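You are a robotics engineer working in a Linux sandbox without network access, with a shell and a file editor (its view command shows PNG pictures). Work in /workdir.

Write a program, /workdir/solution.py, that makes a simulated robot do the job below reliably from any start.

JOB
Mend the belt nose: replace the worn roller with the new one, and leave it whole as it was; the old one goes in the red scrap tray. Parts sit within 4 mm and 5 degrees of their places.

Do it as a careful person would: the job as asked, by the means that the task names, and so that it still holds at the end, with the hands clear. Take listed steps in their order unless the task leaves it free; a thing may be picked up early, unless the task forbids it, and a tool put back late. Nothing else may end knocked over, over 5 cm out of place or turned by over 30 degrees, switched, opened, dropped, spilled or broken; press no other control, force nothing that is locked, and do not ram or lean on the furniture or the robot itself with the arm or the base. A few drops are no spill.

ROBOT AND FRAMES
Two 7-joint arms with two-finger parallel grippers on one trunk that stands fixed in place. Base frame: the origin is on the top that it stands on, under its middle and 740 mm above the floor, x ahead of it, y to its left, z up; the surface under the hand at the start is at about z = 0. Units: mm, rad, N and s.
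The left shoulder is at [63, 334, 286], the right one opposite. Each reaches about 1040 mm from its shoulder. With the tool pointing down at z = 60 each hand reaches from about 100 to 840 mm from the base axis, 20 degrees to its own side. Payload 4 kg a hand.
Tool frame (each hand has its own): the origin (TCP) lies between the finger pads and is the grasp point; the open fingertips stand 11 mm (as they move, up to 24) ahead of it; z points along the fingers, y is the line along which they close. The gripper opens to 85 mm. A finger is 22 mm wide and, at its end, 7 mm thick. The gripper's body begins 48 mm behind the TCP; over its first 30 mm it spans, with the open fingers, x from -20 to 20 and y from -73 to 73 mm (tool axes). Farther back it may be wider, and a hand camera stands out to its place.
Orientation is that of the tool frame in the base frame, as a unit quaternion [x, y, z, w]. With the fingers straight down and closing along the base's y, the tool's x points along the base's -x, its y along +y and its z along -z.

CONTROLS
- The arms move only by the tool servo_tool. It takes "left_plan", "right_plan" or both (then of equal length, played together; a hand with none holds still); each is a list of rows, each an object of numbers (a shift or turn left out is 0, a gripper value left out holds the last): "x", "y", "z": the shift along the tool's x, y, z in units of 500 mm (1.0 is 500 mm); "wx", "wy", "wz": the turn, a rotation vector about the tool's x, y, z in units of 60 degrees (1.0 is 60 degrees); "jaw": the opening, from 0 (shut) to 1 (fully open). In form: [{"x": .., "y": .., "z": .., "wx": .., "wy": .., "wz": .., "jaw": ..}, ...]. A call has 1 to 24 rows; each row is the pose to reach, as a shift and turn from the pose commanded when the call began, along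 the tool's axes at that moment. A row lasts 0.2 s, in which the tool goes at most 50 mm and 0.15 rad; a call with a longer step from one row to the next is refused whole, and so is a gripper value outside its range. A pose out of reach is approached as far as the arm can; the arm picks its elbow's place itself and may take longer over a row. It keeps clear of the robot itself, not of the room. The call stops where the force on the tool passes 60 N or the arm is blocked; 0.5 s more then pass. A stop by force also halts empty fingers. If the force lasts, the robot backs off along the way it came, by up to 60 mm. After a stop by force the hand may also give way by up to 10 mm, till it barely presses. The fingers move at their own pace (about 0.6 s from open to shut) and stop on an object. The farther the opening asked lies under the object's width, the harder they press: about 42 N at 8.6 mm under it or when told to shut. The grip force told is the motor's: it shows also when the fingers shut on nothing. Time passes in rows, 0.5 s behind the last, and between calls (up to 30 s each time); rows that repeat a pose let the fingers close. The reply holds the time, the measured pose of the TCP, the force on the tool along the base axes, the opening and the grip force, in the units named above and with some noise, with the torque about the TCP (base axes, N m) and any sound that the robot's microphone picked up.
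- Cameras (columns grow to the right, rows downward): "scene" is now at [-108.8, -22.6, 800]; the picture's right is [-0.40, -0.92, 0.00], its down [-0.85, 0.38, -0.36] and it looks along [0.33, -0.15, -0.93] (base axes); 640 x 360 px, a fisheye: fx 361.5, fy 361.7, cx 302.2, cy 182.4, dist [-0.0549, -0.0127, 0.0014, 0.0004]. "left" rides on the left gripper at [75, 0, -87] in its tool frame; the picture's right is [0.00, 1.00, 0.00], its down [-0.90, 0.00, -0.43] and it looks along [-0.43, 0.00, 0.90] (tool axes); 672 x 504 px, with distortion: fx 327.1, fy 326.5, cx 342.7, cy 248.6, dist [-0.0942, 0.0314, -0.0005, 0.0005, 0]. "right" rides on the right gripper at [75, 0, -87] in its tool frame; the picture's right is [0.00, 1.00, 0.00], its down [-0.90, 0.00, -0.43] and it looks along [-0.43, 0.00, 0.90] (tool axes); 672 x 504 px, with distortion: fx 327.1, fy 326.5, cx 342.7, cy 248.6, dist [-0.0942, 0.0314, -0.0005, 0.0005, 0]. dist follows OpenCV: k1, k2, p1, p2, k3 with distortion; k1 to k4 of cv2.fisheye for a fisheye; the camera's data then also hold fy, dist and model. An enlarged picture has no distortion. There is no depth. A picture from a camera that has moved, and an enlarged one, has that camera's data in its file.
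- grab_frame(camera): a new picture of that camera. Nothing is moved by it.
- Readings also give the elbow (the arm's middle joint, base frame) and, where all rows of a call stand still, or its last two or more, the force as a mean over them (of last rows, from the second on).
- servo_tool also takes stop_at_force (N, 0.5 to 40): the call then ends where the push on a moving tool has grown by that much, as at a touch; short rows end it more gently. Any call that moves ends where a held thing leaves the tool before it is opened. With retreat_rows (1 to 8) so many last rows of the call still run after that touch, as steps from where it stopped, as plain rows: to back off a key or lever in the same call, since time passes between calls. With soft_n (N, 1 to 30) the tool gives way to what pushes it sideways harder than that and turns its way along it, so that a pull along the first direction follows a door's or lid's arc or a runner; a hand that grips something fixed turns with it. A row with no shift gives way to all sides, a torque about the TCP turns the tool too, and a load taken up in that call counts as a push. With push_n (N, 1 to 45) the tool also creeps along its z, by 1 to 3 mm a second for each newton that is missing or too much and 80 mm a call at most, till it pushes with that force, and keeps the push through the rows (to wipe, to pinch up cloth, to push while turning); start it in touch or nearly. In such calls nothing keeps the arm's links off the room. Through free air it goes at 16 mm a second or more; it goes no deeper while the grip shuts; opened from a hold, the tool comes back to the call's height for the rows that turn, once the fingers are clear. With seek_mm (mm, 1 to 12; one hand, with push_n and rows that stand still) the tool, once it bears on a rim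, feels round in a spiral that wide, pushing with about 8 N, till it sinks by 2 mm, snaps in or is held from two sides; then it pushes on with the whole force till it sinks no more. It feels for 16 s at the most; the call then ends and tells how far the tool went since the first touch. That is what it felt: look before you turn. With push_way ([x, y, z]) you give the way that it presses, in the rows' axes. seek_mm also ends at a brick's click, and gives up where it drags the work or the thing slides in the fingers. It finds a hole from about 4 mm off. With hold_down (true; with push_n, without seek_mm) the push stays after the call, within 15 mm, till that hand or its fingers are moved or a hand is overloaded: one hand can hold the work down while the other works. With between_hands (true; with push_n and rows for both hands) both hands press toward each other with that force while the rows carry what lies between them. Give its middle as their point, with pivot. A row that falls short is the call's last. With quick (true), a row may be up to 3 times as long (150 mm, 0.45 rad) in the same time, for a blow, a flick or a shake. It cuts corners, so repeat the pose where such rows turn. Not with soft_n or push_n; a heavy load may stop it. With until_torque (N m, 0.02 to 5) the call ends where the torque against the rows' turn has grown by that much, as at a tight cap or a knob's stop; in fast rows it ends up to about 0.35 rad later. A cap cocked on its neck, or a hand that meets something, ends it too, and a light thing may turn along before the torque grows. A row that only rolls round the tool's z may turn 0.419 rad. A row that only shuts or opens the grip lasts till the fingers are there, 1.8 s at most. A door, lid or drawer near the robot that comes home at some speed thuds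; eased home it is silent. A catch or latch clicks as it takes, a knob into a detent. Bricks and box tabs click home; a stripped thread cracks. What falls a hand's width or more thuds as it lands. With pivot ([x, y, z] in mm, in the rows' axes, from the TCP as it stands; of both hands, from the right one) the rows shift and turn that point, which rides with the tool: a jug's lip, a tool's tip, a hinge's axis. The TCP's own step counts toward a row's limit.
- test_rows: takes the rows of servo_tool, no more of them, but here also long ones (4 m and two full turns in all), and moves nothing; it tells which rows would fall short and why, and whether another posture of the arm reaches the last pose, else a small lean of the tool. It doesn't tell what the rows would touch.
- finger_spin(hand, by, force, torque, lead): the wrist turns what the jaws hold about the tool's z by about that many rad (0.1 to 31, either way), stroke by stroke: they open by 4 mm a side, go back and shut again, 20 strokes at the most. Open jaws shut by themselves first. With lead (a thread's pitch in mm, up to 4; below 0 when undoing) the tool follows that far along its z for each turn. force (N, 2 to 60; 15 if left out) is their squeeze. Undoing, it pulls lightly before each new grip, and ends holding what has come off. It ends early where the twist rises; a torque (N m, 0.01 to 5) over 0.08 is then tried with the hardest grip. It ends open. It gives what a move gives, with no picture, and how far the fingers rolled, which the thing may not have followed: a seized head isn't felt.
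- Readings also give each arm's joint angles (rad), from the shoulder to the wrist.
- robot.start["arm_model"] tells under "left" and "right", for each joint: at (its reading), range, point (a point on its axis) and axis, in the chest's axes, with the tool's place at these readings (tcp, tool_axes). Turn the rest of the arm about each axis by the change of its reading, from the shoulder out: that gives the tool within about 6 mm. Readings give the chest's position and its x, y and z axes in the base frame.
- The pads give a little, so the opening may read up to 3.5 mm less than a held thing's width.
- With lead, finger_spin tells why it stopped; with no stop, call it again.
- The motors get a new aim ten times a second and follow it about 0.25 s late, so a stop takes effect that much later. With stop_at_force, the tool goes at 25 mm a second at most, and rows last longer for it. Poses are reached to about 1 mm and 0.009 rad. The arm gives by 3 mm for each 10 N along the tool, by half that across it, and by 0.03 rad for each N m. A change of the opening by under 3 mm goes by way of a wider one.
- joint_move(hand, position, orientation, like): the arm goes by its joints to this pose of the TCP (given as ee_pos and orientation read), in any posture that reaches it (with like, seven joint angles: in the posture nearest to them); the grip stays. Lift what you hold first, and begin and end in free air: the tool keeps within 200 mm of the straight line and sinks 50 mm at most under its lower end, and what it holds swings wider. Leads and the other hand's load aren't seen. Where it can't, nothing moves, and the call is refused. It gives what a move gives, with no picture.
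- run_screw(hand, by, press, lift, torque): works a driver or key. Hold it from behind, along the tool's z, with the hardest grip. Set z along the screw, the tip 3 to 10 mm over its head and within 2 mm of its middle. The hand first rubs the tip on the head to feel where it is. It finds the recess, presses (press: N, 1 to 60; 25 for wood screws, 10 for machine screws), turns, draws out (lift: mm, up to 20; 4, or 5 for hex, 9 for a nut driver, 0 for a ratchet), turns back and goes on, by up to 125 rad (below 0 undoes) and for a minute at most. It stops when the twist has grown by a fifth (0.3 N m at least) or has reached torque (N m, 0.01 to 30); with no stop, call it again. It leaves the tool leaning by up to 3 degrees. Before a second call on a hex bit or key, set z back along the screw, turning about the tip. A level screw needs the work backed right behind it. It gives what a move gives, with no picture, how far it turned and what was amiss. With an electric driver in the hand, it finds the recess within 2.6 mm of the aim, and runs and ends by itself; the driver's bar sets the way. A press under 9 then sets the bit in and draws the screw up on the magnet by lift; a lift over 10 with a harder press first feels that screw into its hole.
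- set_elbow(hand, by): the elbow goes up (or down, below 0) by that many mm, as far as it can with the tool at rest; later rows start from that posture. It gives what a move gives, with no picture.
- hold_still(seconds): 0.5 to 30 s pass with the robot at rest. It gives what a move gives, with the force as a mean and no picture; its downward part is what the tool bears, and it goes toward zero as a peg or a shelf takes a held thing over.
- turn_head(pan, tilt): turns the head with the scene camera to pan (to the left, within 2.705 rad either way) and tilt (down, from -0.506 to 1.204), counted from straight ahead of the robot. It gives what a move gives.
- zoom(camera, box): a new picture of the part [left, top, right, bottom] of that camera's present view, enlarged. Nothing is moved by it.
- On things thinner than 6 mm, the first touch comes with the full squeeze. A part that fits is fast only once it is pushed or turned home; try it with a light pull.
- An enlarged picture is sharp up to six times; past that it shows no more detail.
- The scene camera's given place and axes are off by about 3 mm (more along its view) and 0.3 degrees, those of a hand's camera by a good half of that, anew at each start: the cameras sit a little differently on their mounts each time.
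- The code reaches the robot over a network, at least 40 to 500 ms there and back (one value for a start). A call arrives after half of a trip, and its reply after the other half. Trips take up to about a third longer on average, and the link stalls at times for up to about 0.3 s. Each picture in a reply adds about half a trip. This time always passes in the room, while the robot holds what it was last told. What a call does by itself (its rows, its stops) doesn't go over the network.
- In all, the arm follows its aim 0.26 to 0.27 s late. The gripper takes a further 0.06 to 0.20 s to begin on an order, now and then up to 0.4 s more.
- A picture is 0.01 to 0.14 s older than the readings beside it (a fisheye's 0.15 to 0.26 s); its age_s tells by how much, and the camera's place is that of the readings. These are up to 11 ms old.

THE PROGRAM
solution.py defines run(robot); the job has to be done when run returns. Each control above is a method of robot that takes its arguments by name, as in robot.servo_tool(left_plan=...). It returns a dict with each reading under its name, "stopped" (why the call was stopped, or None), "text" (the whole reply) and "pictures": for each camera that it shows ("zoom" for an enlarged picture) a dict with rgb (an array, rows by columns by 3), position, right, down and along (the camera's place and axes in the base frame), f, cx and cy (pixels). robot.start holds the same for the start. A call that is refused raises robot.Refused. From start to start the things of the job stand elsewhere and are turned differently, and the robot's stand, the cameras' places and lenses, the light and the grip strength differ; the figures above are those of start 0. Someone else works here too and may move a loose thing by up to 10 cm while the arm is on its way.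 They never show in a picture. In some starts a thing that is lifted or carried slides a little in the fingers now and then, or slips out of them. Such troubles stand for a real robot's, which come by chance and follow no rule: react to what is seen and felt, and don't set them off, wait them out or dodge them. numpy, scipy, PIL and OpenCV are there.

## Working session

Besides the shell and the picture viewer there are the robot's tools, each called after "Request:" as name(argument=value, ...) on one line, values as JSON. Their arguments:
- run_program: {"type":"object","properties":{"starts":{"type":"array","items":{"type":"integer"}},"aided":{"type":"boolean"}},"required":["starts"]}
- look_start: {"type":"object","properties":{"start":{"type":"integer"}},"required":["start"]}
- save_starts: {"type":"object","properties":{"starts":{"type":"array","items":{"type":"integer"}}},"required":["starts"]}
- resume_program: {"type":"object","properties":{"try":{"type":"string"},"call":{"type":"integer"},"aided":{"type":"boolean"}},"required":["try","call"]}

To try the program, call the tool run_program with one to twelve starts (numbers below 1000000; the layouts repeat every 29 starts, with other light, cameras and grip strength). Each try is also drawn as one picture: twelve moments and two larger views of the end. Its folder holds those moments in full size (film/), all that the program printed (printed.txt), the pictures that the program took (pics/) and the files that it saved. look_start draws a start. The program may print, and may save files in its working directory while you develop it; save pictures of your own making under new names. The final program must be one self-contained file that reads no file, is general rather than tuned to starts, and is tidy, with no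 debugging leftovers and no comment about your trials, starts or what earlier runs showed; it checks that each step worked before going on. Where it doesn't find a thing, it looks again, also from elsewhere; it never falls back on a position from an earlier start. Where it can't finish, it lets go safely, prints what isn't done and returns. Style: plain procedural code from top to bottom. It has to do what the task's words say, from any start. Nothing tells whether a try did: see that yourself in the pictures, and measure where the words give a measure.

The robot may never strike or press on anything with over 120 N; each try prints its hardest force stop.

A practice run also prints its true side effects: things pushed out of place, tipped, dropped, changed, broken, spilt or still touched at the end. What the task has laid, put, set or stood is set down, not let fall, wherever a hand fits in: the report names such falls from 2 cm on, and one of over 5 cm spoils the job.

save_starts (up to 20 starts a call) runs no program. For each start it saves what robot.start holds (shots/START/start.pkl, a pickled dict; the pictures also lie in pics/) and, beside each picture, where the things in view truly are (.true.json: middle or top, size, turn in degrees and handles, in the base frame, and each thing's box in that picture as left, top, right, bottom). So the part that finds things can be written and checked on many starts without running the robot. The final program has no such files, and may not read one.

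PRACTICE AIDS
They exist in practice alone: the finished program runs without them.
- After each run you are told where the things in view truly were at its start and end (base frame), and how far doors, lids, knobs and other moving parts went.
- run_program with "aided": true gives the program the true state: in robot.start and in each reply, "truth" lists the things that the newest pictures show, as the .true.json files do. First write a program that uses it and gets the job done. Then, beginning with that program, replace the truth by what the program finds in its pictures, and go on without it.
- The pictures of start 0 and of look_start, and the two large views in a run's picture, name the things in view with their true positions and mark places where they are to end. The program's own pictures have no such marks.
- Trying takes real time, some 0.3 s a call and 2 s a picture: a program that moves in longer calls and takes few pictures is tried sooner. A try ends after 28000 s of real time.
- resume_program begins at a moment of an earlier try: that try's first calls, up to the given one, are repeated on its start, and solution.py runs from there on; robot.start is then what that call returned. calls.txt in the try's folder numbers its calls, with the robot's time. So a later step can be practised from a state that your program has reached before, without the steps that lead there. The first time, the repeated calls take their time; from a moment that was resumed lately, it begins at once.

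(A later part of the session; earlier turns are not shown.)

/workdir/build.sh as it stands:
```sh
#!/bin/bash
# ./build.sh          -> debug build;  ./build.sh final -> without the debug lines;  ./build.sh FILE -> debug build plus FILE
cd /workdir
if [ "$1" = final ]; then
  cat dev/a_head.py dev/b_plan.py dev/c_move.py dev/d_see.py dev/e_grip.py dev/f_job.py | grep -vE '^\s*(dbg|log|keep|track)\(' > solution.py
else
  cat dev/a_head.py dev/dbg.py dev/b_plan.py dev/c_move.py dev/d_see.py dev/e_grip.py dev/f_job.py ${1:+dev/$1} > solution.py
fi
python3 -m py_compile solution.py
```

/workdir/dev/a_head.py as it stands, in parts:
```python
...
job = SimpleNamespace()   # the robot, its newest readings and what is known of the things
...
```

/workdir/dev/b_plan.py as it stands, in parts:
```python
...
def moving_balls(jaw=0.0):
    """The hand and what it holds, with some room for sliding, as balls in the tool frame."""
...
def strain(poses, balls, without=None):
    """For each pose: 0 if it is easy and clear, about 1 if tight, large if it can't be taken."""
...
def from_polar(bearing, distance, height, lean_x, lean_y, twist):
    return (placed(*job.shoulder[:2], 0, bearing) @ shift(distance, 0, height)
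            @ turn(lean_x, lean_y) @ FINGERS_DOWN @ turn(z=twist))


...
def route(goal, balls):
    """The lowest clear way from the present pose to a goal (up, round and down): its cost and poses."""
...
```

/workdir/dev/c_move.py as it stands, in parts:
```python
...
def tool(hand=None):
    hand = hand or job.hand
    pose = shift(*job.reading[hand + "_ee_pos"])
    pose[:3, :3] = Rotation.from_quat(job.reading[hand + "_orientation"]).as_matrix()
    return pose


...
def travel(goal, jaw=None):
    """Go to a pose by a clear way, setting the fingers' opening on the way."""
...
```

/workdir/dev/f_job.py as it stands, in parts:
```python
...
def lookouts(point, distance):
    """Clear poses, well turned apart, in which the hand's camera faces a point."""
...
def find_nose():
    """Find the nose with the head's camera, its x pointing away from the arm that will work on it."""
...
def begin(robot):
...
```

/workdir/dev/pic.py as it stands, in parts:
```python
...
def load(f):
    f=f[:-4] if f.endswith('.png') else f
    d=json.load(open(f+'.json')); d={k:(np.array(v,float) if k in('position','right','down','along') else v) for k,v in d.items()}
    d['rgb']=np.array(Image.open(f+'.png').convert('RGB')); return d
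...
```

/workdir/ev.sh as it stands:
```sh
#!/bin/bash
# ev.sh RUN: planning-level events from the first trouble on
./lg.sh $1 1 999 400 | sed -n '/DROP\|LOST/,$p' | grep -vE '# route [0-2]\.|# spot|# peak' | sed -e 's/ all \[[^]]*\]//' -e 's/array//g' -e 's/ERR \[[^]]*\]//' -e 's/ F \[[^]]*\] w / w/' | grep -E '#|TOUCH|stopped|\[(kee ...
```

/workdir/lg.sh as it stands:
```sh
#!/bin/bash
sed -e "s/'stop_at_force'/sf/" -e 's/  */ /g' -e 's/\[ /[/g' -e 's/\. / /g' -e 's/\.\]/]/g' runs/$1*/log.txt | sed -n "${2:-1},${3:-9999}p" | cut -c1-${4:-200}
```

```bash
cd /workdir; for s in 148 151 157; do echo "=== $s"; ./ev.sh 017_start$s 1 70 170; done
```

```text
=== 148
 # DROP near clip 5 43 [85.8 -177 70.2]
t=93.7 [80 -171.3 112 ] e=0.5/0.010 w19.5 0.0 [keep [74 -169 23] -56.0 117]
 # LOST near clip
 # tumbles [([77 , -167.2, 14 ]), ([75.2, -167 , 21.6])] 2 [137.3 136.7 134.9 131.7 131.6 130.9] [125 122.8 126.4 120.2 127.7 129.6]
 # 13 fit near clip sr d [1.1 1.1 0.5 1.4 -7.9 -2.7] sup [77 89 77] fill 0.91  
 # grip near clip DETOUR 49.0 61 at [-0 -17.7 -8.9] dir [0 7 7] lean 48.0 28.09
 # 14 fit near clip sr d [0.6 0.3 0.5 -4.1 1.5 -0.3] sup [63 63 70] fill 0.84  
 # grip near clip DETOUR 49.0 61 at [-0 -17.7 -8.9] dir [0 7 7] lean 50.0 31.61
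t=124.5 [104.1 -169.4 48.3] e=10.3/0.007 w61.0 0.0 {sf: 5} TOUCH 
 # grip near clip DETOUR 49.0 61 at [-0 -17.7 -8.9] dir [0 7 7] lean 50.0 31.68
 # 15 fit near clip sr d [-0.4 0.2 -0.5 5 -1.1 0.1] sup [87 91 89] fill 0.72  
 # grip near clip DETOUR 49.0 61 at [-0 -19.2 -7 ] dir [0 8 6] lean 49.0 30.6
t=140.9 [103.3 -168.7 48.3] e=8.9/0.008 w61.2 0.0 {sf: 5} TOUCH 
 # grip near clip DETOUR 49.0 61 at [-0 -17.7 -8.9] dir [0 7 7] lean 48.0 34.44
 # 16 fit near clip sr d [0.1 -0.3 0.6 -4.9 1.2 -0.3] sup [62 63 70] fill 0.87  
 # grip near clip DETOUR 49.0 61 at [-0 -17.7 -8.9] dir [0 7 7] lean 50.0 40.56
t=168.8 [107.1 -167.6 48.4] e=12.4/0.005 w61.2 0.1 {sf: 5} TOUCH 
 # grip near clip DETOUR 49.0 61 at [-0 -17.7 -8.9] dir [0 7 7] lean 50.0 41.29
 # 17 fit near clip sr d [0.2 -0.1 -0.1 0 -0.1 0.4] sup [54 58 62] fill 0.75  
 # tumbles [([76.1, -168.4, 14 ]), ([75.5, -168.1, 17 ])] 2 [129.3 128.1 126 125.6 125.1 125 ] [127 36.4 126 127.6 34.5 131.4]
 # 18 fit near clip sr d [0.6 0.8 -1.3 -3.3 -7.2 -5.5] sup [75 87 73] fill 0.97  
 # grip near clip DETOUR 49.0 61 at [-0 -17.7 -8.9] dir [0 7 7] lean 48.0 35.23
 # 19 fit near clip sr d [0.9 0 0.2 -4.8 1.9 -0.5] sup [64 65 73] fill 0.87  
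 # grip near clip DETOUR 49.0 61 at [-0 -17.7 -8.9] dir [0 7 7] lean 50.0 40.66
t=217.6 [105.4 -169.4 48.7] e=11.5/0.003 w61.2 0.1 {sf: 5} TOUCH 
 # grip near clip DETOUR 49.0 61 at [-0 -17.7 -8.9] dir [0 7 7] lean 50.0 47.82
 # 20 fit near clip sr d [-0.3 0.1 -0.6 4.9 -1.4 0.3] sup [89 87 87] fill 0.75  
 # grip near clip DETOUR 49.0 61 at [-0 -17.7 -8.9] dir [0 7 7] lean 48.0 39.98
 # route 3.44 32
t=244.8 [101.6 -165.3 47.4] e=6.6/0.003 w61.2 0.0 {sf: 5} TOUCH 
t=251.5 [101.1 -164.9 94.2] e=1.6/0.000 w49.3 39.5 {sf: 25} [keep in hand [6.7 -0.1 38.7] tilt 119]
 # route 573.32 44
 # park [-252.6 82 13 ] -40.0 13.56 586.88
 # route 594.14 54
 # park [527.4 82 13 ] -140.0 14.13 608.27
 # route 19.63 48
 # park [-372.6 -98 13 ] -0.0 14.47 34.09
 # route 515.07 43
 # park [-152.6 62 13 ] -60.0 14.54 529.61
 # park [547.4 -518 13 ] 180.0 15.13 16.73
 # park [527.4 -598 13 ] 160.0 15.43 16.83
t=272.8 [301.4 -195.5 198.4] e=1.4/0.003 w49.3 40.2 [keep in hand [6.6 0.3 38.5] tilt 142]
t=278.2 [538.1 -474 198.9] e=2.1/0.003 w49.3 39.6 [keep in hand [7 0.3 38.5] tilt 105]
t=280.8 [546.1 -514.4 76.9] e=2.2/0.002 w49.3 39.7 [keep in hand [6.6 0.1 38.8] tilt 101]
 # 21 fit near clip held sr d [0.7 7.9 5 8 -0.7 -0 ] sup [47 68 85] fill 1.0  
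 # 22 fit near clip held sr d [-0.6 8.9 5.8 8.6 -0.8 -0.1] sup [53 68 89] fill 1.0  
t=283.8 [548.7 -511.9 55.7] e=2.3/0.006 w49.3 39.3 {sf: 6} [keep in hand [7.1 0.1 38.3] tilt 110]
t=285.5 [547.7 -513.2 45.6] e=9.7/0.005 w49.3 39.3 {sf: 3} TOUCH 
 # lowered [-0.8 -2.9 -0.6 -0 -0.2 -0.2] ['heard: pop', 'heard: pop']
t=287.5 [547.8 -513.1 45.9] e=0.0/0.000 w61.9 0.1 {'jaw': 61} [keep [548 -534 10] -92.0 102]
 # 23 fit near clip sr d [-1.7 0.2 -1.3 3.5 0.8 6.1] sup [81 69 65] fill 1.0  
 # grip worn roller direct 36.0 54 at [1 0 15] dir [-1 0 -10] lean 24.0 2.81
 # 24 fit worn roller sr d [0 -0.4 -1.7 -0 0.2 -0 ] sup [28 94 91] fill 0.95  
 # grip worn roller direct 36.0 54 at [1 0 15] dir [-1 0 -10] lean 24.0 2.83
t=311.2 [194.2 -305.5 97.2] e=1.0/0.003 w35.9 39.4 {sf: 25} [worn in hand [-2.3 0 13.6] tilt 1]
t=315.6 [285.1 -343.4 115.8] e=1.4/0.009 w35.8 39.8 [worn in hand [-1.3 -0.3 13.1] tilt 12]
 # DROP worn roller 9 24 [281.5 -344.4 101.3]
t=317.2 [318.3 -370 117.8] e=1.8/0.006 w42.0 0.1 [keep [403 -334 17] 0.0 0] [worn [332 -305 18] -70.0 143]
 # LOST worn roller
 # 25 fit worn roller sr d [-9.8 -1.6 5.8 0 0 0.1] sup [22 12 11] fill 0.16  
 # 26 fit worn roller sr d [-9.8 -1.2 6.6 -0 -1.2 0.9] sup [36 13 12] fill 0.16  
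 # 27 fit worn roller sr d [5.9 1.6 2.3 0 0 1.6] sup [33 91 80] fill 0.93  
 # grip worn roller direct 36.0 54 at [0 0 15] dir [0 0 -10] lean 4.0 2.06
 # 28 fit worn roller sr d [-9.1 1.3 -2.9 -0 0 0.1] sup [83 97 94] fill 0.92  
 # grip worn roller direct 36.0 54 at [0 0 15] dir [0 0 -10] lean 4.0 2.06
t=357.9 [335.3 -308.2 76.6] e=1.4/0.002 w35.5 39.8 {sf: 25} [worn in hand [-2.8 0.4 13.7] tilt 142]
 # route 5.06 18
t=363.9 [395.7 -491.8 93.5] e=1.7/0.006 w35.5 39.7 [worn in hand [-2.9 -0.2 14.5] tilt 138]
 # 29 fit worn roller held sr d [-2 0.4 0.2 0 0.8 -0.1] sup [75 94 93] fill 0.94  
 # 30 fit tray sr d [-0 0.5 0 0 0 0.2] sup [69 79 80] fill 0.93  
=== 151
 # LOST near clip
 # tumbles [([195.2, -173.3, 14 ]), ([195.9, -174.1, 9.3])] 2 [161 158.5 158.3 157.3 157.2 156.3] [5.7 8.5 5.3 8.2 0.6 174.4]
 # 13 fit near clip sr d [-0.3 0.9 -0.4 3.5 5.1 0.5] sup [94 97 94] fill 1.0  
 # grip near clip direct 14.0 36 at [12.3 0 42.1] dir [-6 0 -8] lean 41.0 0.7
 # 14 fit near clip sr d [-0.1 0 -1.9 0 0 -0.2] sup [80 95 84] fill 1.0  
 # grip near clip direct 14.0 36 at [12.3 0 42.1] dir [-6 0 -8] lean 40.0 0.7
t=136.0 [203.4 -184 86.3] e=1.7/0.003 w14.0 21.9 {sf: 25} [keep in hand [6.6 -0.2 27.4] tilt 0]
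 # park [216 -174.4 0 ] -40.0 0.2 0.2
 # 15 fit near clip held sr d [0.3 0.3 -1.6 0.3 -1.4 -0.2] sup [83 79 84] fill 0.93  
t=143.7 [226 -181 58.8] e=3.8/0.011 w0.1 18.3 {sf: 6} TOUCH [keep in hand [18.7 3.8 39.4] tilt 0]
 # LOST near clip
t=146.3 [225.6 -181 58.8] e=0.0/0.000 w36.2 0.0 {'jaw': 36} [keep [215 -173 17] -123.0 0]
 # tumbles [([214 , -171.8, 14 ]), ([214.7, -172.3, 10.8])] 2 [152.2 150.5 150.5 150.2 149.4 148.9] [8.7 3.5 7 4.3 4.2 1.7]
 # 16 fit near clip sr d [-0.3 1.2 2.5 8.4 0.2 0.1] sup [93 96 91] fill 1.0  
 # grip near clip direct 14.0 36 at [7.8 0 43 ] dir [-4 0 -9] lean 25.0 0.42
 # 17 fit near clip sr d [0.7 0.3 -2.4 0 0 -0.1] sup [93 90 92] fill 1.0  
 # grip near clip direct 14.0 36 at [7.8 0 43 ] dir [-4 0 -9] lean 24.0 0.42
t=181.8 [221.8 -177 87 ] e=2.3/0.000 w14.0 22.1 {sf: 25} [keep in hand [3.3 -0.4 28.1] tilt 1]
 # park [215.3 -172.6 0 ] -20.0 0.01 0.01
 # DROP near clip 1 6 [215.3 -172.6 43.9]
 # LOST near clip
 # tumbles [([214.9, -170.3, 14 ]), ([215.7, -171 , 10.1])] 2 [150.4 149.7 149.5 149.3 149.2 149 ] [5.9 2.7 173.2 6 6 4.3]
 # 18 fit near clip sr d [1.2 0.7 0.1 4.2 -3.1 -0.4] sup [94 96 92] fill 1.0  
 # grip near clip direct 14.0 36 at [7.8 0 43 ] dir [-4 0 -9] lean 25.0 0.42
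 # 19 fit near clip sr d [0.4 0.4 -2.1 0 0 0 ] sup [90 88 89] fill 1.0  
 # grip near clip direct 14.0 36 at [7.8 0 43 ] dir [-4 0 -9] lean 24.0 0.42
t=219.4 [223.9 -174.9 43.7] e=0.0/0.000 w14.0 21.9 {'jaw': 0} [keep [216 -170 17] -123.0 1]
 # park [217.1 -171 0 ] -20.0 0.01 0.01
 # 20 fit near clip held sr d [-0.1 0.5 -0.7 0.2 -1.6 0.1] sup [82 77 78] fill 0.87  
t=232.0 [226.8 -174.7 43.9] e=7.5/0.006 w14.0 21.5 {sf: 3} TOUCH 
 # lowered [0.8 0.1 0.4 -0 0.3 0 ] ['heard: pop', 'heard: pop']
 # 21 fit near clip sr d [1.1 0.1 0.1 0 0 0.1] sup [86 94 86] fill 1.0  
 # grip worn roller direct 36.0 54 at [1 0 15] dir [-1 0 -10] lean 24.0 2.8
 # 22 fit worn roller sr d [0 0 -1.4 0 -0 -0 ] sup [29 94 90] fill 0.93  
 # grip worn roller direct 36.0 54 at [1 0 15] dir [-1 0 -10] lean 24.0 2.82
t=259.4 [192.8 -303.7 97.7] e=0.5/0.003 w35.7 21.7 {sf: 25} [worn in hand [0.6 -0.6 13.6] tilt 1]
t=266.5 [387.6 -492.4 91.4] e=2.1/0.005 w35.7 21.5 [worn in hand [0.4 0 13.4] tilt 25]
 # 23 fit worn roller held sr d [0.5 0.4 0.4 -0 0.6 -0.1] sup [75 95 94] fill 0.95  
 # 24 fit tray sr d [2.8 -1.9 0 0 0 0.6] sup [76 83 83] fill 0.95  
t=275.0 [393.1 -490.1 35.7] e=6.2/0.004 w35.7 21.6 {sf: 6} TOUCH 
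 # lowered [-0.3 -0.2 -0.8 0.1 0.3 0.2] ['heard: pop', 'heard: pop']
t=277.6 [393 -490 35.8] e=0.0/0.000 w54.4 0.1 {'jaw': 54} [worn [390 -486 22] -135.0 44]
 # 25 fit worn roller sr d [-0 5.4 0.3 0 -0 -0.1] sup [82 98 96] fill 0.89  
 # 26 fit tray sr d [-1.5 -0.3 0 0 0 -0.3] sup [87 95 95] fill 0.93  
 # grip new roller direct 36.0 54 at [1 0 15] dir [-1 0 -10] lean 20.0 3.17
 # 27 fit new roller sr d [0.1 -0 -0.8 0 -0.3 0.2] sup [80 91 92] fill 0.99  
 # grip new roller direct 36.0 54 at [3.7 0 17.6] dir [-2 0 -10] lean 23.0 3.38
t=312.8 [66.3 -158.4 78.4] e=1.4/0.004 w35.6 22.1 {sf: 25} [new in hand [-0.4 -0.3 16.7] tilt 73]
 # 28 fit new roller held sr d [0.2 0.7 -0.1 0 1.8 -0 ] sup [88 88 77] fill 0.9  
t=328.1 [193.9 -305.9 56 ] e=6.0/0.006 w35.6 21.2 {sf: 10} TOUCH 
 # lowered [0.4 0.5 -0.9 0.1 -0.3 -0.2] ['heard: pop', 'heard: pop']
t=331.1 [194.1 -305.8 56 ] e=0.0/0.000 w54.4 0.1 {'jaw': 54} [new [187 -308 40] 135.0 75]
 # 29 fit new roller sr d [0 -0.2 -1.2 0 -0.2 -0 ] sup [59 84 78] fill 0.93  
 # grip near clip direct 14.0 36 at [7.8 0 43 ] dir [-4 0 -9] lean 24.0 0.42
 # 30 fit near clip sr d [0 -0.1 0 0 0 0 ] sup [88 92 87] fill 1.0  
 # grip near clip direct 14.0 36 at [7.8 0 43 ] dir [-4 0 -9] lean 24.0 0.42
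t=348.4 [225.1 -173.5 87.9] e=1.3/0.008 w14.2 22.1 {sf: 25} [keep in hand [2.2 -0.3 28.5] tilt 0]
 # 31 fit near clip held sr d [-0.8 -0.4 -1.3 0.1 -1.5 0.1] sup [80 80 80] fill 1.0  
t=358.8 [101 -207.4 97.1] e=6.0/0.004 w14.2 21.9 {sf: 16} ['heard: snap'] TOUCH 
 # lowered [-0.8 -0.7 -1 -0.1 0.2 0.2] ['heard: snap']
 # 32 fit near clip sr d [-0 -0.3 -0.5 0 0 0.2] sup [79 93 85] fill 0.93  
 # grip far clip direct 14.0 36 at [1.3 0 41.4] dir [-1 0 -10] lean 4.0 0.09
 # 33 fit far clip sr d [0.1 -0 -0 0 0 -0 ] sup [90 97 95] fill 1.0  
 # grip far clip direct 14.0 36 at [1.3 0 41.4] dir [-1 0 -10] lean 4.0 0.09
t=379.8 [362.4 -318 86.9] e=1.2/0.000 w14.5 21.7 {sf: 25} [keep in hand [-0.7 -0.2 25 ] tilt 1]
 # 34 fit far clip held sr d [-0.5 -0.4 -0.3 0 0.5 0 ] sup [89 81 88] fill 0.96  
t=389.7 [282.2 -399.3 95.2] e=6.5/0.002 w14.5 21.9 {sf: 16} TOUCH 
 # lowered [0.2 -0.1 -0.4 0 0.1 0 ] []
t=392.7 [282.2 -399.4 95.3] e=0.1/0.000 w14.5 21.9 {'push_n': 22, 'seek_mm': 4, 'push_way': [0.06271703882840256, -1.9986309378078326e-05, 0.9980313485262597]} ['heard: s
 # 35 fit far clip sr d [0.1 0.1 -0 0 0 -0 ] sup [91 99 95] fill 1.0  
=== 157
 # DROP far clip 0 8 [281.4 -401.5 74.3]
t=69.3 [327.8 -385.9 110.4] e=0.9/0.007 w19.9 0.1 [keep in hand [-40.1 -17.6 39.5] tilt 32]
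 # LOST far clip
t=70.7 [327.8 -385.9 110.5] e=0.0/0.000 w36.0 0.0 {'jaw': 36} [keep [286 -406 74] -45.0 32]
 # tumbles [([277.9, -425 , 14.2]), ([285.4, -405.1, 69 ])] 2 [212.6 212.6 211.5 208.3 208.3 208.2] [23 29.2 30.4 33.9 32.8 36.1]
 # 10 fit far clip sr d [1.5 3.7 1.5 8.6 -5.3 7.6] sup [78 86 95] fill 1.0  
 # grip far clip direct 14.0 36 at [1.3 0 41.4] dir [-1 0 -10] lean 31.0 0.16
 # 11 fit far clip sr d [-0.2 -0.3 0.1 -0 -0.1 -0.3] sup [90 75 91] fill 1.0  
 # grip far clip direct 14.0 36 at [1.3 0 41.4] dir [-1 0 -10] lean 31.0 0.16
t=97.6 [296.1 -414.6 115 ] e=1.0/0.000 w13.8 34.9 {sf: 25} [keep in hand [0.3 -0.1 25.7] tilt 32]
 # park [360.7 -320.1 0 ] 80.0 1.16 1.36
t=103.4 [361 -319.2 86.6] e=0.5/0.004 w13.8 34.7 [keep in hand [1 0.1 25.6] tilt 1]
 # 12 fit far clip held sr d [-0.2 0.1 -0.9 0.7 2.4 0.3] sup [95 84 90] fill 1.0  
t=109.8 [360.6 -320.8 43.4] e=8.1/0.002 w13.8 34.5 {sf: 3} TOUCH 
 # lowered [-0.3 -0.4 1.1 0.1 -0.1 -0 ] ['heard: pop']
t=112.7 [360.8 -320.7 43.4] e=0.0/0.000 w36.0 0.0 {'jaw': 36} [keep [361 -321 17] -11.0 0]
 # 13 fit far clip sr d [-0.5 -0.8 1.5 0 0 -0.4] sup [90 83 90] fill 1.0  
 # grip near clip direct 14.0 36 at [7.8 0 43 ] dir [-4 0 -9] lean 24.0 0.43
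 # 14 fit near clip sr d [-0 -0.3 -0.2 0 0 -0 ] sup [78 88 86] fill 1.0  
 # grip near clip direct 14.0 36 at [7.8 0 43 ] dir [-4 0 -9] lean 24.0 0.43
t=131.4 [100.5 -209.4 117.1] e=1.3/0.001 w14.1 34.7 {sf: 25} ['heard: pop'] [keep in hand [4.2 -0.6 26.7] tilt 0]
 # park [174.8 -134.9 0 ] 40.0 1.13 1.33
 # 15 fit near clip held sr d [0.7 -0.4 -0.4 0.2 -1.1 -0 ] sup [81 81 80] fill 1.0  
t=142.4 [180.5 -129.2 43.2] e=6.9/0.007 w14.1 34.9 {sf: 3} TOUCH 
 # lowered [-0.1 0.4 0.2 -0 0.3 -0.1] ['heard: pop', 'heard: pop']
t=145.3 [180.4 -129.1 43.3] e=0.0/0.000 w35.9 0.0 {'jaw': 36} [keep [175 -134 17] -50.0 0]
 # 16 fit near clip sr d [0.7 0.2 0.3 0 0 0.1] sup [85 90 88] fill 1.0  
 # grip worn roller direct 36.0 54 at [2.1 0 14.9] dir [-1 0 -10] lean 25.0 2.84
 # 17 fit worn roller sr d [0 -0.2 -1.1 0 0.1 0 ] sup [32 94 91] fill 0.94  
 # grip worn roller direct 36.0 54 at [2.1 0 14.9] dir [-1 0 -10] lean 25.0 2.84
t=173.0 [193.3 -305.7 97.9] e=0.2/0.000 w35.7 34.8 {sf: 25} [worn in hand [-0.7 -0.1 15.4] tilt 3]
t=180.5 [391.3 -490.7 90.7] e=1.2/0.004 w35.7 34.7 [worn in hand [-1.5 -0 17.1] tilt 28]
 # 18 fit worn roller held sr d [-1.9 0.5 -2 -0 4 -0.1] sup [74 94 92] fill 0.99  
 # 19 fit tray sr d [-0.1 -1.1 0 0 0 0.4] sup [72 48 54] fill 0.88  
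t=190.1 [391.6 -491.4 39 ] e=6.9/0.008 w35.7 34.7 {sf: 6} TOUCH 
 # lowered [-0.6 -0 -0.1 -0.2 0.3 -0.1] ['heard: pop', 'heard: pop']
t=192.8 [390.8 -491.2 38.9] e=0.0/0.000 w54.0 0.0 {'jaw': 54} [worn [394 -490 22] -135.0 24]
 # 20 fit worn roller sr d [0.4 -1.4 -0 -0 -0.2 -0.1] sup [79 98 93] fill 0.96  
 # 21 fit tray sr d [-2.8 -0.3 0 0 0 -0.1] sup [53 69 72] fill 0.96  
 # grip new roller direct 36.0 54 at [-1.5 0 10.9] dir [1 0 -10] lean 9.0 1.84
 # 22 fit new roller sr d [-0.1 -0.1 -0.4 -0 0.1 0.1] sup [86 86 76] fill 0.94  
 # grip new roller direct 36.0 54 at [-1.5 0 10.9] dir [1 0 -10] lean 9.0 1.85
t=237.6 [17.9 -109 85 ] e=0.9/0.003 w35.5 34.4 {sf: 25} [new in hand [-0.6 -0.2 9 ] tilt 0]
 # route 7.07 24
t=245.6 [190.3 -306.6 105.3] e=1.7/0.006 w35.5 34.4 [new in hand [-1.3 0.3 8.8] tilt 21]
 # 23 fit new roller held sr d [-1.7 0.1 1.4 -0 -0.2 -0.1] sup [95 90 91] fill 0.77  
t=257.1 [190.6 -305.5 48 ] e=6.4/0.006 w35.5 34.3 {sf: 10} TOUCH 
 # lowered [-0.5 -0.1 -0.6 0.2 -0 -0.4] ['heard: pop', 'heard: pop']
t=259.9 [190.5 -305.4 48.1] e=0.0/0.000 w53.8 0.1 {'jaw': 54} [new [187 -308 40] -45.0 20]
 # 24 fit new roller sr d [0 -0.3 -0.7 -0 0 -0.2] sup [59 79 69] fill 0.94  
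 # grip near clip direct 14.0 36 at [7.8 0 43 ] dir [-4 0 -9] lean 24.0 0.42
 # 25 fit near clip sr d [-0.1 0.2 0 0 0 -0 ] sup [85 96 89] fill 1.0  
 # grip near clip direct 14.0 36 at [7.8 0 43 ] dir [-4 0 -9] lean 24.0 0.42
t=280.7 [181.3 -129.7 87.7] e=1.3/0.000 w13.7 34.8 {sf: 25} [keep in hand [3.3 0 27.7] tilt 0]
 # 26 fit near clip held sr d [-0.9 -0.3 -1.6 0.2 -1.2 0 ] sup [82 81 76] fill 1.0  
t=291.5 [100.1 -208.1 97.6] e=6.2/0.006 w13.7 34.7 {sf: 16} ['heard: snap'] TOUCH 
 # lowered [-0.6 -0.1 -0.9 0.1 -0.1 0 ] ['heard: snap']
 # 27 fit near clip sr d [0.1 0 0 0 0 0.1] sup [79 87 85] fill 0.93  
 # grip far clip direct 14.0 36 at [1.3 0 41.4] dir [-1 0 -10] lean 4.0 0.11
 # 28 fit far clip sr d [0.2 -0 0.1 0 0 -0.1] sup [91 84 92] fill 1.0  
 # grip far clip direct 14.0 36 at [1.3 0 41.4] dir [-1 0 -10] lean 4.0 0.11
t=313.6 [361.8 -318.9 87.9] e=0.9/0.000 w13.8 34.6 {sf: 25} [keep in hand [-0.4 -0.4 26 ] tilt 0]
 # 29 fit far clip held sr d [-1.4 -0.6 -1.1 0.1 0.5 0 ] sup [89 82 88] fill 1.0  
t=324.3 [282.4 -399.3 96.2] e=6.7/0.006 w13.8 34.2 {sf: 16} ['heard: snap'] TOUCH 
 # lowered [-0.2 0 -0.3 0.1 0.3 -0.1] ['heard: snap']
 # 30 fit far clip sr d [0.2 0.3 0.7 0 0 -0.1] sup [90 98 94] fill 1.0  
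```

```bash
cd /workdir; ./ev.sh 017_start148 70 140 170
```

```text
 # 30 fit tray sr d [-0 0.5 0 0 0 0.2] sup [69 79 80] fill 0.93  
t=369.9 [393 -492.8 36.2] e=6.4/0.011 w35.5 39.6 {sf: 6} TOUCH 
 # lowered [-0.3 -0.4 -0.7 0.2 0.6 0.1] ['heard: pop', 'heard: pop']
t=371.9 [393.1 -492.7 36.1] e=0.0/0.000 w54.0 0.0 {'jaw': 54} [worn [395 -491 22] -135.0 140]
 # 31 fit worn roller sr d [-0.3 -0.6 0.2 0 -0.1 0 ] sup [82 96 90] fill 0.87  
 # 32 fit tray sr d [-0 -0.6 0 0 0 -0.3] sup [51 91 80] fill 0.95  
 # grip new roller direct 36.0 54 at [27 0 13.2] dir [-5 0 -9] lean 28.0 6.28
 # 33 fit new roller sr d [-0.3 -0.6 -2.2 -0 0.1 -0 ] sup [84 91 89] fill 0.95  
 # grip new roller direct 36.0 54 at [28.5 0 15.9] dir [-5 0 -9] lean 28.0 6.91
t=403.8 [30.1 -167.7 78.7] e=1.3/0.004 w36.1 39.3 {sf: 25} [new in hand [-17.3 0.3 26.9] tilt 102]
 # DROP new roller 19 24 [175.9 -265.5 110.9]
t=410.5 [208.6 -313.7 130.2] e=2.0/0.005 w42.0 0.1 [new [183 -277 55] -31.0 101]
 # LOST new roller
 # 34 fit new roller sr d [4.2 -4 21.2 -0 -0.1 -2 ] sup [53 61 57] fill 0.96  
 # 35 fit new roller sr d [-3.9 -4.4 30.7 -0 -12 -3.2] sup [82 83 82] fill 0.98  
 # grip new roller direct 36.0 54 at [1.2 0 2.7] dir [-4 0 -9] lean 36.0 0.78
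 # 36 fit new roller sr d [-0.7 0.7 4.5 0 2.2 -0.2] sup [65 86 78] fill 0.99  
 # grip new roller direct 36.0 54 at [1.2 0 2.7] dir [-4 0 -9] lean 38.0 0.77
t=455.9 [184.4 -278.2 100.4] e=0.7/0.003 w35.8 39.9 {sf: 25} [new in hand [-0.6 -0.3 2.2] tilt 101]
t=458.9 [189.8 -307.6 99.1] e=1.7/0.005 w35.8 39.8 [new in hand [-1 0.6 1.8] tilt 113]
 # 37 fit new roller held sr d [-0.7 0.3 -0.2 -0 -0.1 -0.1] sup [89 92 91] fill 0.87  
t=467.4 [189.4 -308.5 41.5] e=5.5/0.004 w35.8 39.7 {sf: 10} TOUCH 
 # lowered [-0.1 0.3 -1.4 0.1 0 0 ] ['heard: pop', 'heard: pop']
t=469.4 [189.3 -308.5 41.6] e=0.0/0.000 w53.8 0.2 {'jaw': 54} [new [188 -307 40] -45.0 113]
 # 38 fit new roller sr d [0 0.4 -1.4 0 0.2 0 ] sup [55 84 74] fill 0.92  
 # grip near clip DETOUR 30.0 42 at [-0 -21 40.3] dir [0 7 -7] lean 50.0 9.3
 # 39 fit near clip sr d [-0.1 0 2.4 -2 2.8 -4.8] sup [72 88 87] fill 0.84  
 # grip near clip DETOUR 30.0 42 at [-0 -18.2 41.4] dir [0 6 -8] lean 60.0 8.79
t=494.7 [546.9 -562.5 66.5] e=2.6/0.000 w32.0 39.3 {sf: 25} [keep in hand [3.7 -0.3 33.2] tilt 102]
 # park [550.2 -518.7 0 ] 120.0 1.55 1.56
t=501.8 [565.7 -509.9 88.7] e=2.3/0.006 w32.0 39.7 [keep in hand [3.4 -0.5 33.4] tilt 2]
 # 40 fit near clip held sr d [-0.2 -0.4 -5.1 -4 -0.1 0.1] sup [30 77 71] fill 0.87  
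 # 41 fit near clip held sr d [0.6 -5.2 -3.6 -11.2 -0.1 -0 ] sup [31 62 64] fill 1.0  
t=508.4 [565.6 -509 45.1] e=10.7/0.004 w32.0 39.7 {sf: 3} TOUCH 
 # lowered [0.6 -0.6 3.8 -0.4 -0 -0.1] ['heard: pop', 'heard: pop']
t=510.5 [565.4 -509 44.8] e=0.0/0.000 w41.7 0.0 {'jaw': 42} [keep [549 -518 17] 29.0 0]
 # 42 fit near clip sr d [1.1 1.4 -1.3 0 0 -1.9] sup [43 78 77] fill 1.0  
 # tumbles [([541.9, -515.6, 13.6]), ([534.5, -560.1, -166.3])] 2 [194.8 194.2 193 192.8 192 191.8] [0.6 8.1 3.9 5.2 8.3 4.5]
 # 43 fit near clip sr d [-0.1 1.2 -3 0.4 -1 -0.3] sup [77 93 91] fill 1.0  
 # grip near clip direct 14.0 36 at [7.8 0 43 ] dir [-4 0 -9] lean 23.0 0.85
 # 44 fit near clip sr d [0.3 -0.7 -0.9 0 0 0.1] sup [82 85 83] fill 0.94  
 # grip near clip direct 14.0 36 at [7.8 0 43 ] dir [-4 0 -9] lean 24.0 0.81
t=533.9 [545 -512.6 88.6] e=1.6/0.000 w14.1 39.6 {sf: 25} [keep in hand [4.1 0.4 27.3] tilt 0]
t=540.7 [333 -242.3 169.4] e=2.1/0.005 w14.1 40.2 [keep in hand [3.9 0.5 27.3] tilt 21]
t=546.1 [118.9 -200.8 167.3] e=1.9/0.007 w14.1 39.3 [keep in hand [3.9 -0 26.7] tilt 5]
t=548.3 [99.5 -207.1 122.4] e=1.4/0.005 w14.1 39.4 [keep in hand [3.9 -0.4 27.1] tilt 0]
 # 45 fit near clip held sr d [0.9 -0.4 -0.9 0.1 -1 -0 ] sup [76 78 76] fill 1.0  
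t=553.3 [99.7 -208.6 96.6] e=5.8/0.008 w14.1 39.9 {sf: 16} ['heard: snap'] TOUCH 
 # lowered [0.1 -0.3 -1.3 0.2 -0.3 -0.3] ['heard: snap']
 # 46 fit near clip sr d [-0.1 -0.4 -0.4 0 0 -0.4] sup [79 91 84] fill 1.0  
 # grip far clip direct 14.0 36 at [1.3 0 41.4] dir [-1 0 -10] lean 4.0 0.09
 # 47 fit far clip sr d [2.2 -3.7 0.8 0 0 1.2] sup [5 3 3] fill 0.35  
 # tumbles [([402.2, -349.2, 14.1]), ([395.3, -330.1, 75.3])] 2 [129 128.4 128 127.6 127.5 127.2] [4.1 12.6 5.3 9.8 10.1 10 ]
 # 48 fit far clip sr d [-1.3 -0.4 4.6 -1.9 -2.5 8 ] sup [74 92 87] fill 1.0  
 # grip far clip direct 14.0 36 at [1.3 -0 41.4] dir [-1 0 -10] lean 5.0 0.2
 # 49 fit far clip sr d [0.5 -0.6 1 0 0 0 ] sup [83 73 81] fill 1.0  
 # grip far clip direct 14.0 36 at [1.3 -0 41.4] dir [-1 0 -10] lean 4.0 0.19
t=591.1 [403.5 -331.7 86.2] e=2.6/0.003 w14.1 39.7 {sf: 25} [keep in hand [-1.4 0.5 25.2] tilt 0]
 # 50 fit far clip held sr d [0.6 -0.1 -1.4 0.1 0.3 -0 ] sup [91 82 90] fill 1.0  
t=600.3 [281 -400.5 96.2] e=6.4/0.004 w14.1 40.1 {sf: 16} ['heard: snap'] TOUCH 
 # lowered [-0.2 0.4 -0.6 0.1 0.1 0.1] ['heard: snap']
 # 51 fit far clip sr d [-0.1 -0.1 0.4 0 0 0.3] sup [78 75 75] fill 1.0  
```

```bash
cd /workdir; ./lg.sh 017_start156 1 999 260 | sed -n '/DROP\|LOST/,$p' | grep -v '# spot\|# peak' | sed -e 's/ all \[[^]]*\]//' -e 's/array//g' -e 's/ERR \[[^]]*\]//' | head -70; grep -rl test_rows runs/*/calls.txt | head; ls shots | head -40
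```

```text
 # DROP near clip 2 8 [94.2 179.8 73.4]
t=90.0 [54 154.9 99.4] e=0.9/0.006 F [0.6 0.6 1 ] w 19.8 0.1 [keep [-55 67 10] 113.0 102]
 # LOST near clip
t=91.2 [54.1 154.9 99.4] e=0.0/0.000 F [-0.1 -0.6 -0.3] w 35.9 0.2 {'jaw': 36} 
t=92.8 [67.5 143.7 141 ] e=0.6/0.000 F [0 -0.3 0.1] w 35.9 0.1 
 # route 0.0 10
 # route 0.0 10
t=95.8 [48.2 159.3 239.3] e=0.9/0.000 F [-0.4 -0.3 0.9] w 35.9 0.2 
 # tumbles [([-54.8, 70.9, 14 ]), ([-56.3, 70.2, 9.8])] 2 [198.7 198.5 197.1 195.8 194.9 194.3] [109.5 105.5 102.2 104.9 113.1 106.3]
 # 13 fit near clip sl d [0.4 -2.3 -0.3 -2.4 -0.1 -1.4] sup [67 73 74] fill 1.0  
 # grip near clip DETOUR 49.0 61 at [-0 -7.3 -15.6] dir [0 3 10] lean 55.0 36.77
 # route 17.58 71
t=110.4 [-30.5 104.7 185.6] e=1.0/0.008 F [0.3 -0.3 -0.2] w 60.8 0.1 
t=115.8 [-66.4 97.2 128.3] e=0.8/0.004 F [0.4 0 -0.4] w 60.8 0.1 
t=117.2 [-69.4 100.8 120.7] e=76.6/2.013 F [-0.4 0 0.6] w 60.8 0.0 
t=118.0 [-69.5 100.7 120.8] e=76.7/2.015 F [0.2 0 -0.5] w 60.8 0.1 
 # route 6.24 21
t=124.9 [-78.9 128.5 50.3] e=0.8/0.003 F [0.4 0.2 0.4] w 60.8 0.0 
 # 14 fit near clip sl d [-0.8 -2.4 0.7 2.3 -0.5 2.5] sup [84 96 98] fill 0.97  
 # grip near clip DETOUR 49.0 61 at [-0 -7.3 -15.6] dir [0 3 10] lean 57.0 29.62
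t=129.4 [-66.1 94.4 26.4] e=0.9/0.004 F [-0.8 0.1 -0.8] w 60.8 0.1 {sf: 5} 
t=130.6 [-64.8 94.5 25.1] e=1.1/0.005 F [-0.1 0.1 -0.1] w 60.8 0.0 
t=132.1 [-64.8 94.5 25.2] e=0.0/0.000 F [0.1 0 0.5] w 49.2 19.7 {'jaw': 0} 
t=134.1 [-67.1 94 53.3] e=17.1/0.007 F [-0.2 0.3 -0.8] w 49.2 19.5 {sf: 25} [keep in hand [4 -0.8 32.6] tilt 101]
 # route 975.13 67
 # park [-262 -98.2 13 ] 40.0 14.26 989.39
 # route 513.37 74
 # park [-102 -178.2 13 ] 80.0 14.49 527.86
 # route 11.43 49
 # park [-462 121.8 13 ] 20.0 15.02 26.45
 # route 428.47 81
 # park [-22 -158.2 13 ] 80.0 15.36 443.83
 # route 207.27 50
 # park [-382 121.8 13 ] 20.0 16.41 223.68
 # route 590.43 81
 # park [-182 -118.2 13 ] 80.0 16.52 606.95
 # route 11.43 49
t=158.3 [-150.2 64 55.7] e=152.6/1.391 F [-1 -0.1 0.7] w 49.2 20.0 [keep in hand [3.4 0.2 33 ] tilt 117]
t=161.3 [-155.5 103 17 ] e=306.1/2.121 F [-0.4 0.3 6.1] w 73.7 6.9 stopped in row 13 (left hand): the arm was blocked (upper arm on the robot's body); the commanded pose is now the measured one [keep in hand [13.7 4.4 15.5] tilt 98]
 # LOST near clip
t=163.8 [-157 103.7 20 ] e=0.0/0.000 F [-1.1 -2.5 9.4] w 70.8 12.1 {'jaw': 61} [keep [-137 97 14] -124.0 98]
t=165.1 [-169.1 112 39.3] e=20.8/0.012 F [0.3 0.8 0.8] w 60.2 0.0 stopped in row 4 (left hand): the held thing left the tool; the commanded pose is now the measured one [keep [-140 98 10] 179.0 102]
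 # route 0.53 47
 # route 0.53 47
t=172.9 [-166.7 133.4 137.5] e=0.9/0.004 F [0.4 0.1 0.2] w 60.2 0.0 
t=178.3 [-164.1 153.6 232.1] e=0.7/0.000 F [0.4 -0.8 0.7] w 60.2 0.1 
t=179.1 [-164.1 153.6 232.1] e=0.7/0.002 F [0.3 0.3 -0.5] w 60.2 0.1 
 # tumbles [([-143.1, 98.5, 14 ]), ([-143.1, 98.6, 8.7])] 2 [216.9 215.2 215.1 215 214.8 214.1] [75.5 74.2 65.4 122.2 106.4 114.3]
 # 15 fit near clip sl d [1.2 -1.8 -1 7.9 -1.3 -2.3] sup [64 76 88] fill 1.0  
 # grip near clip DETOUR 30.0 42 at [-0 -9.5 42.3] dir [0 4 -9] lean 59.0 15.81
 # route 10.0 44
t=195.7 [-118.1 119 132.3] e=1.8/0.006 F [-0.5 0.3 0.1] w 42.3 0.0 
t=196.5 [-118.1 118.9 132.3] e=95.4/2.018 F [0.1 0.5 -0.8] w 42.3 0.2 
 # route 10.0 21
t=199.7 [-116.6 116.1 129.1] e=91.4/1.913 F [-0.3 -0.3 0.1] w 42.3 0.0 
 # route 10.0 20
t=202.3 [-113.7 112.9 123.3] e=84.5/1.751 F [-0.6 -0.3 0.8] w 42.3 0.1 
 # route 61.37 43
0
1
10
11
12
13
14
2
3
4
5
6
7
8
9
```

```bash
cd /workdir; python3 - <<'E'
import pickle,numpy as np
s=pickle.load(open('shots/0/start.pkl','rb'))
np.set_printoptions(precision=3,suppress=True,linewidth=200)
for h in s['arm_model']:
    print(h)
    for k,v in s['arm_model'][h].items(): print(k,np.array(v).tolist())
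E
cat dev/kin.py; ls runs/017_start156 | head -50
```

```text
left
at [0.68836, 0.82065, 0.00908, 0.63949, -0.00628, 1.6811, 2.45969]
range [[-3.05433, 3.05433], [-2.19911, 2.19911], [-3.05433, 3.05433], [0.03491, 2.53073], [-3.05433, 3.05433], [-2.04204, 2.04204], [-3.05433, 3.05433]]
point [[60.0, 330.0, -128.3], [63.4, 334.2, 0.0], [186.3, 241.3, 143.5], [301.2, 138.6, 286.9], [457.9, 2.9, 309.8], [539.4, -63.6, 321.5], [539.4, -63.8, 154.1]]
axis [[0.0, 0.0, -1.0], [0.6352, 0.7723, 0.0], [0.565, -0.4647, 0.6818], [0.6304, 0.7763, 0.0067], [0.7711, -0.6271, 0.1105], [0.6309, 0.7758, 0.0004], [0.0006, 0.0001, -1.0]]
slides [False, False, False, False, False, False, False]
tcp [539.5, -63.7, 12.0]
tool_axes [[-1.0, 0.0009, -0.0006], [0.0009, 1.0, 0.0001], [0.0006, 0.0001, -1.0]]
right
at [0.28274, 0.17698, 0.86115, 1.66714, -0.13701, 1.36031, -2.5419]
range [[-3.05433, 3.05433], [-2.19911, 2.19911], [-3.05433, 3.05433], [0.03491, 2.53073], [-3.05433, 3.05433], [-2.04204, 2.04204], [-3.05433, 3.05433]]
point [[60.0, -330.0, -128.3], [61.5, -335.2, 0.0], [98.9, -330.9, 207.1], [137.8, -315.3, 413.4], [309.6, -425.0, 369.0], [395.2, -483.3, 346.9], [395.3, -483.1, 179.4]]
axis [[0.0, 0.0, 1.0], [-0.279, 0.9603, 0.0], [-0.1691, -0.0491, -0.9844], [0.5353, 0.8341, -0.1336], [-0.8075, 0.5517, 0.2088], [0.5641, 0.8257, 0.0], [-0.0001, 0.0001, 1.0]]
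slides [False, False, False, False, False, False, False]
tcp [395.3, -483.1, 37.4]
tool_axes [[-1.0, -0.0003, -0.0001], [-0.0003, 1.0, -0.0001], [0.0001, -0.0001, -1.0]]
import pickle,sys
sys.path.insert(0,'/workdir/dev')
from lib0 import *
st=pickle.load(open('/workdir/shots/4/start.pkl','rb'))
def fk(m,q):
    R=np.eye(3); t=np.array([0,0,285.8]); pts=[]; axs=[]
    for a,p,d in zip(m['axis'],m['point'],np.array(q)-m['at']):
        a=unit(a); p=np.array(p); pts.append(R@p+t); axs.append(R@a)
        Q=Rot.from_rotvec(a*d).as_matrix(); t=t+R@(p-Q@p); R=R@Q
    return R@m['tcp']+t, R@np.array(m['tool_axes']).T, np.array(pts), np.array(axs)
def ik(m,p,R,q):
    q=np.array(q,float)
    for i in range(200):
        P,Q,pts,axs=fk(m,q)
        e=np.r_[(p-P)/300,Rot.from_matrix(R@Q.T).as_rotvec()]
        if np.linalg.norm(e)<1e-4: break
        J=np.vstack([np.cross(axs,P-pts).T/300,axs.T])
        J[:,2]=0
        dq=J.T@np.linalg.solve(J@J.T+1e-4*np.eye(6),e); q+=dq*min(1,0.2/np.abs(dq).max())
    return q,pts
if __name__=='__main__':
    np.set_printoptions(precision=2)
    m=st['arm_model']['right']
    for name,p,R in [('far',[281,-401,98],frame(45)),('far8',[281+3,-401+3,98],frame(45,(6,6))),('near',[94,-214,98],frame(45,(17,17))),('roll',[187,-308,50],frame(-45,(17,17))),('roll',[187,-308,50],frame(135,(17,17))),
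      ('roll up',[187,-308,120],frame(-45,(17,17))),('roll ax',[187,-308,50],frame(-45,(20,-20))),('tray',[393,-491,35],frame(45)),('new',[18,-110,40],frame(45,(4,4))),('new',[33,-209,28],frame(49,(17,20))),('new',[9,-188,28],frame(43,(20,19))),]:
        az=np.arctan2(p[1]+330-309*R[1,2],p[0]-60-309*R[0,2])
        q,pts=ik(m,np.array(p),R,[az,0.3,0,2.2,0,0.5,np.arctan2(R[1,0],R[0,0])-az])
        print(name,q,'elbow',pts[3],'wrist',pts[5])
calls.txt
film
film.png
log.txt
look01_fit_far_clip.pkl
look02_fit_near_clip.pkl
look03_fit_tray.pkl
look04_fit_new_roller.pkl
look05_fit_near_clip.pkl
look06_fit_far_clip.pkl
look07_fit_far_clip.pkl
look08_fit_far_clip.pkl
look09_fit_far_clip.pkl
look10_fit_far_clip.pkl
look11_fit_far_clip.pkl
look12_fit_near_clip.pkl
look13_fit_near_clip.pkl
look14_fit_near_clip.pkl
look15_fit_near_clip.pkl
pics
printed.txt
solution.py
```

```bash
cd /workdir; awk 'NR>=55 && NR<=100' runs/017_start156/calls.txt | cut -c1-150
```

```text
55 117.2 s servo_tool
56 118.0 s servo_tool
57 124.9 s servo_tool
58 125.0 s zoom
59 125.1 s zoom
60 129.4 s servo_tool
61 130.6 s servo_tool
62 132.1 s servo_tool
63 134.1 s servo_tool
64 158.3 s servo_tool
65 161.3 s servo_tool
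66 162.4 s hold_still
67 163.8 s servo_tool
68 165.1 s servo_tool
69 166.2 s hold_still
70 172.9 s servo_tool
71 178.3 s servo_tool
72 179.1 s servo_tool
73 179.2 s grab_frame
74 179.4 s grab_frame
75 179.7 s zoom
76 179.8 s zoom
77 195.7 s servo_tool
78 196.5 s servo_tool
79 199.7 s servo_tool
80 202.3 s servo_tool
```

```bash
cd /workdir; cat > dev/t_rows.py <<'E'


def rows_of(poses, origin):
    rows = []
    for pose in poses:
        local = np.linalg.inv(origin) @ pose
        spin = Rotation.from_matrix(local[:3, :3]).as_rotvec()
        rows.append(dict(zip(("x", "y", "z", "wx", "wy", "wz"), np.append(local[:3, 3] / 500, spin / np.radians(60)).tolist())))
    return rows


def run(robot):
    import time
    begin(robot)
    find_nose()
    travel(lookouts(job.places['nose'][:3, 3], 250)[0])
    rng = np.random.default_rng(1)
    out = []
    for i in range(100):
        while True:
            b, d = rng.uniform(-2.6, 2.6), rng.uniform(80, 600)
            lean = rng.uniform(0, 1.05); az = rng.uniform(0, 2 * np.pi)
            goal = from_polar(b, d, rng.uniform(30, 70), lean * np.cos(az), lean * np.sin(az), rng.uniform(-3, 3))
            s = strain([goal], moving_balls())[0]
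            if s < 8: break
        cost, way = route(goal, moving_balls())
        if cost > 30: continue
        sub = [way[k] for k in np.unique(np.linspace(0, len(way) - 1, 24).round().astype(int))]
        t0 = time.time()
        try:
            r = robot.test_rows(**{job.hand + "_plan": rows_of(sub, tool())})
        except robot.Refused as e:
            print('refused', e); continue
        if i < 2: print(r.keys())
        print(i, goal[:3, 3], round(b, 2), round(d), round(lean, 2), 's', round(s, 1), round(cost, 1), len(sub), round(time.time() - t0, 1), r['text'][:700].replace('\n', ' | '))
        out.append((sub, r['text']))
    pickle.dump(dict(out=out, start={k: v for k, v in robot.start.items() if k != 'pictures'}, reading={k: v for k, v in job.reading.items() if k != 'pictures'}), open('rows.pkl', 'wb'))
E
./build.sh t_rows.py
```

```text
(no output)
```

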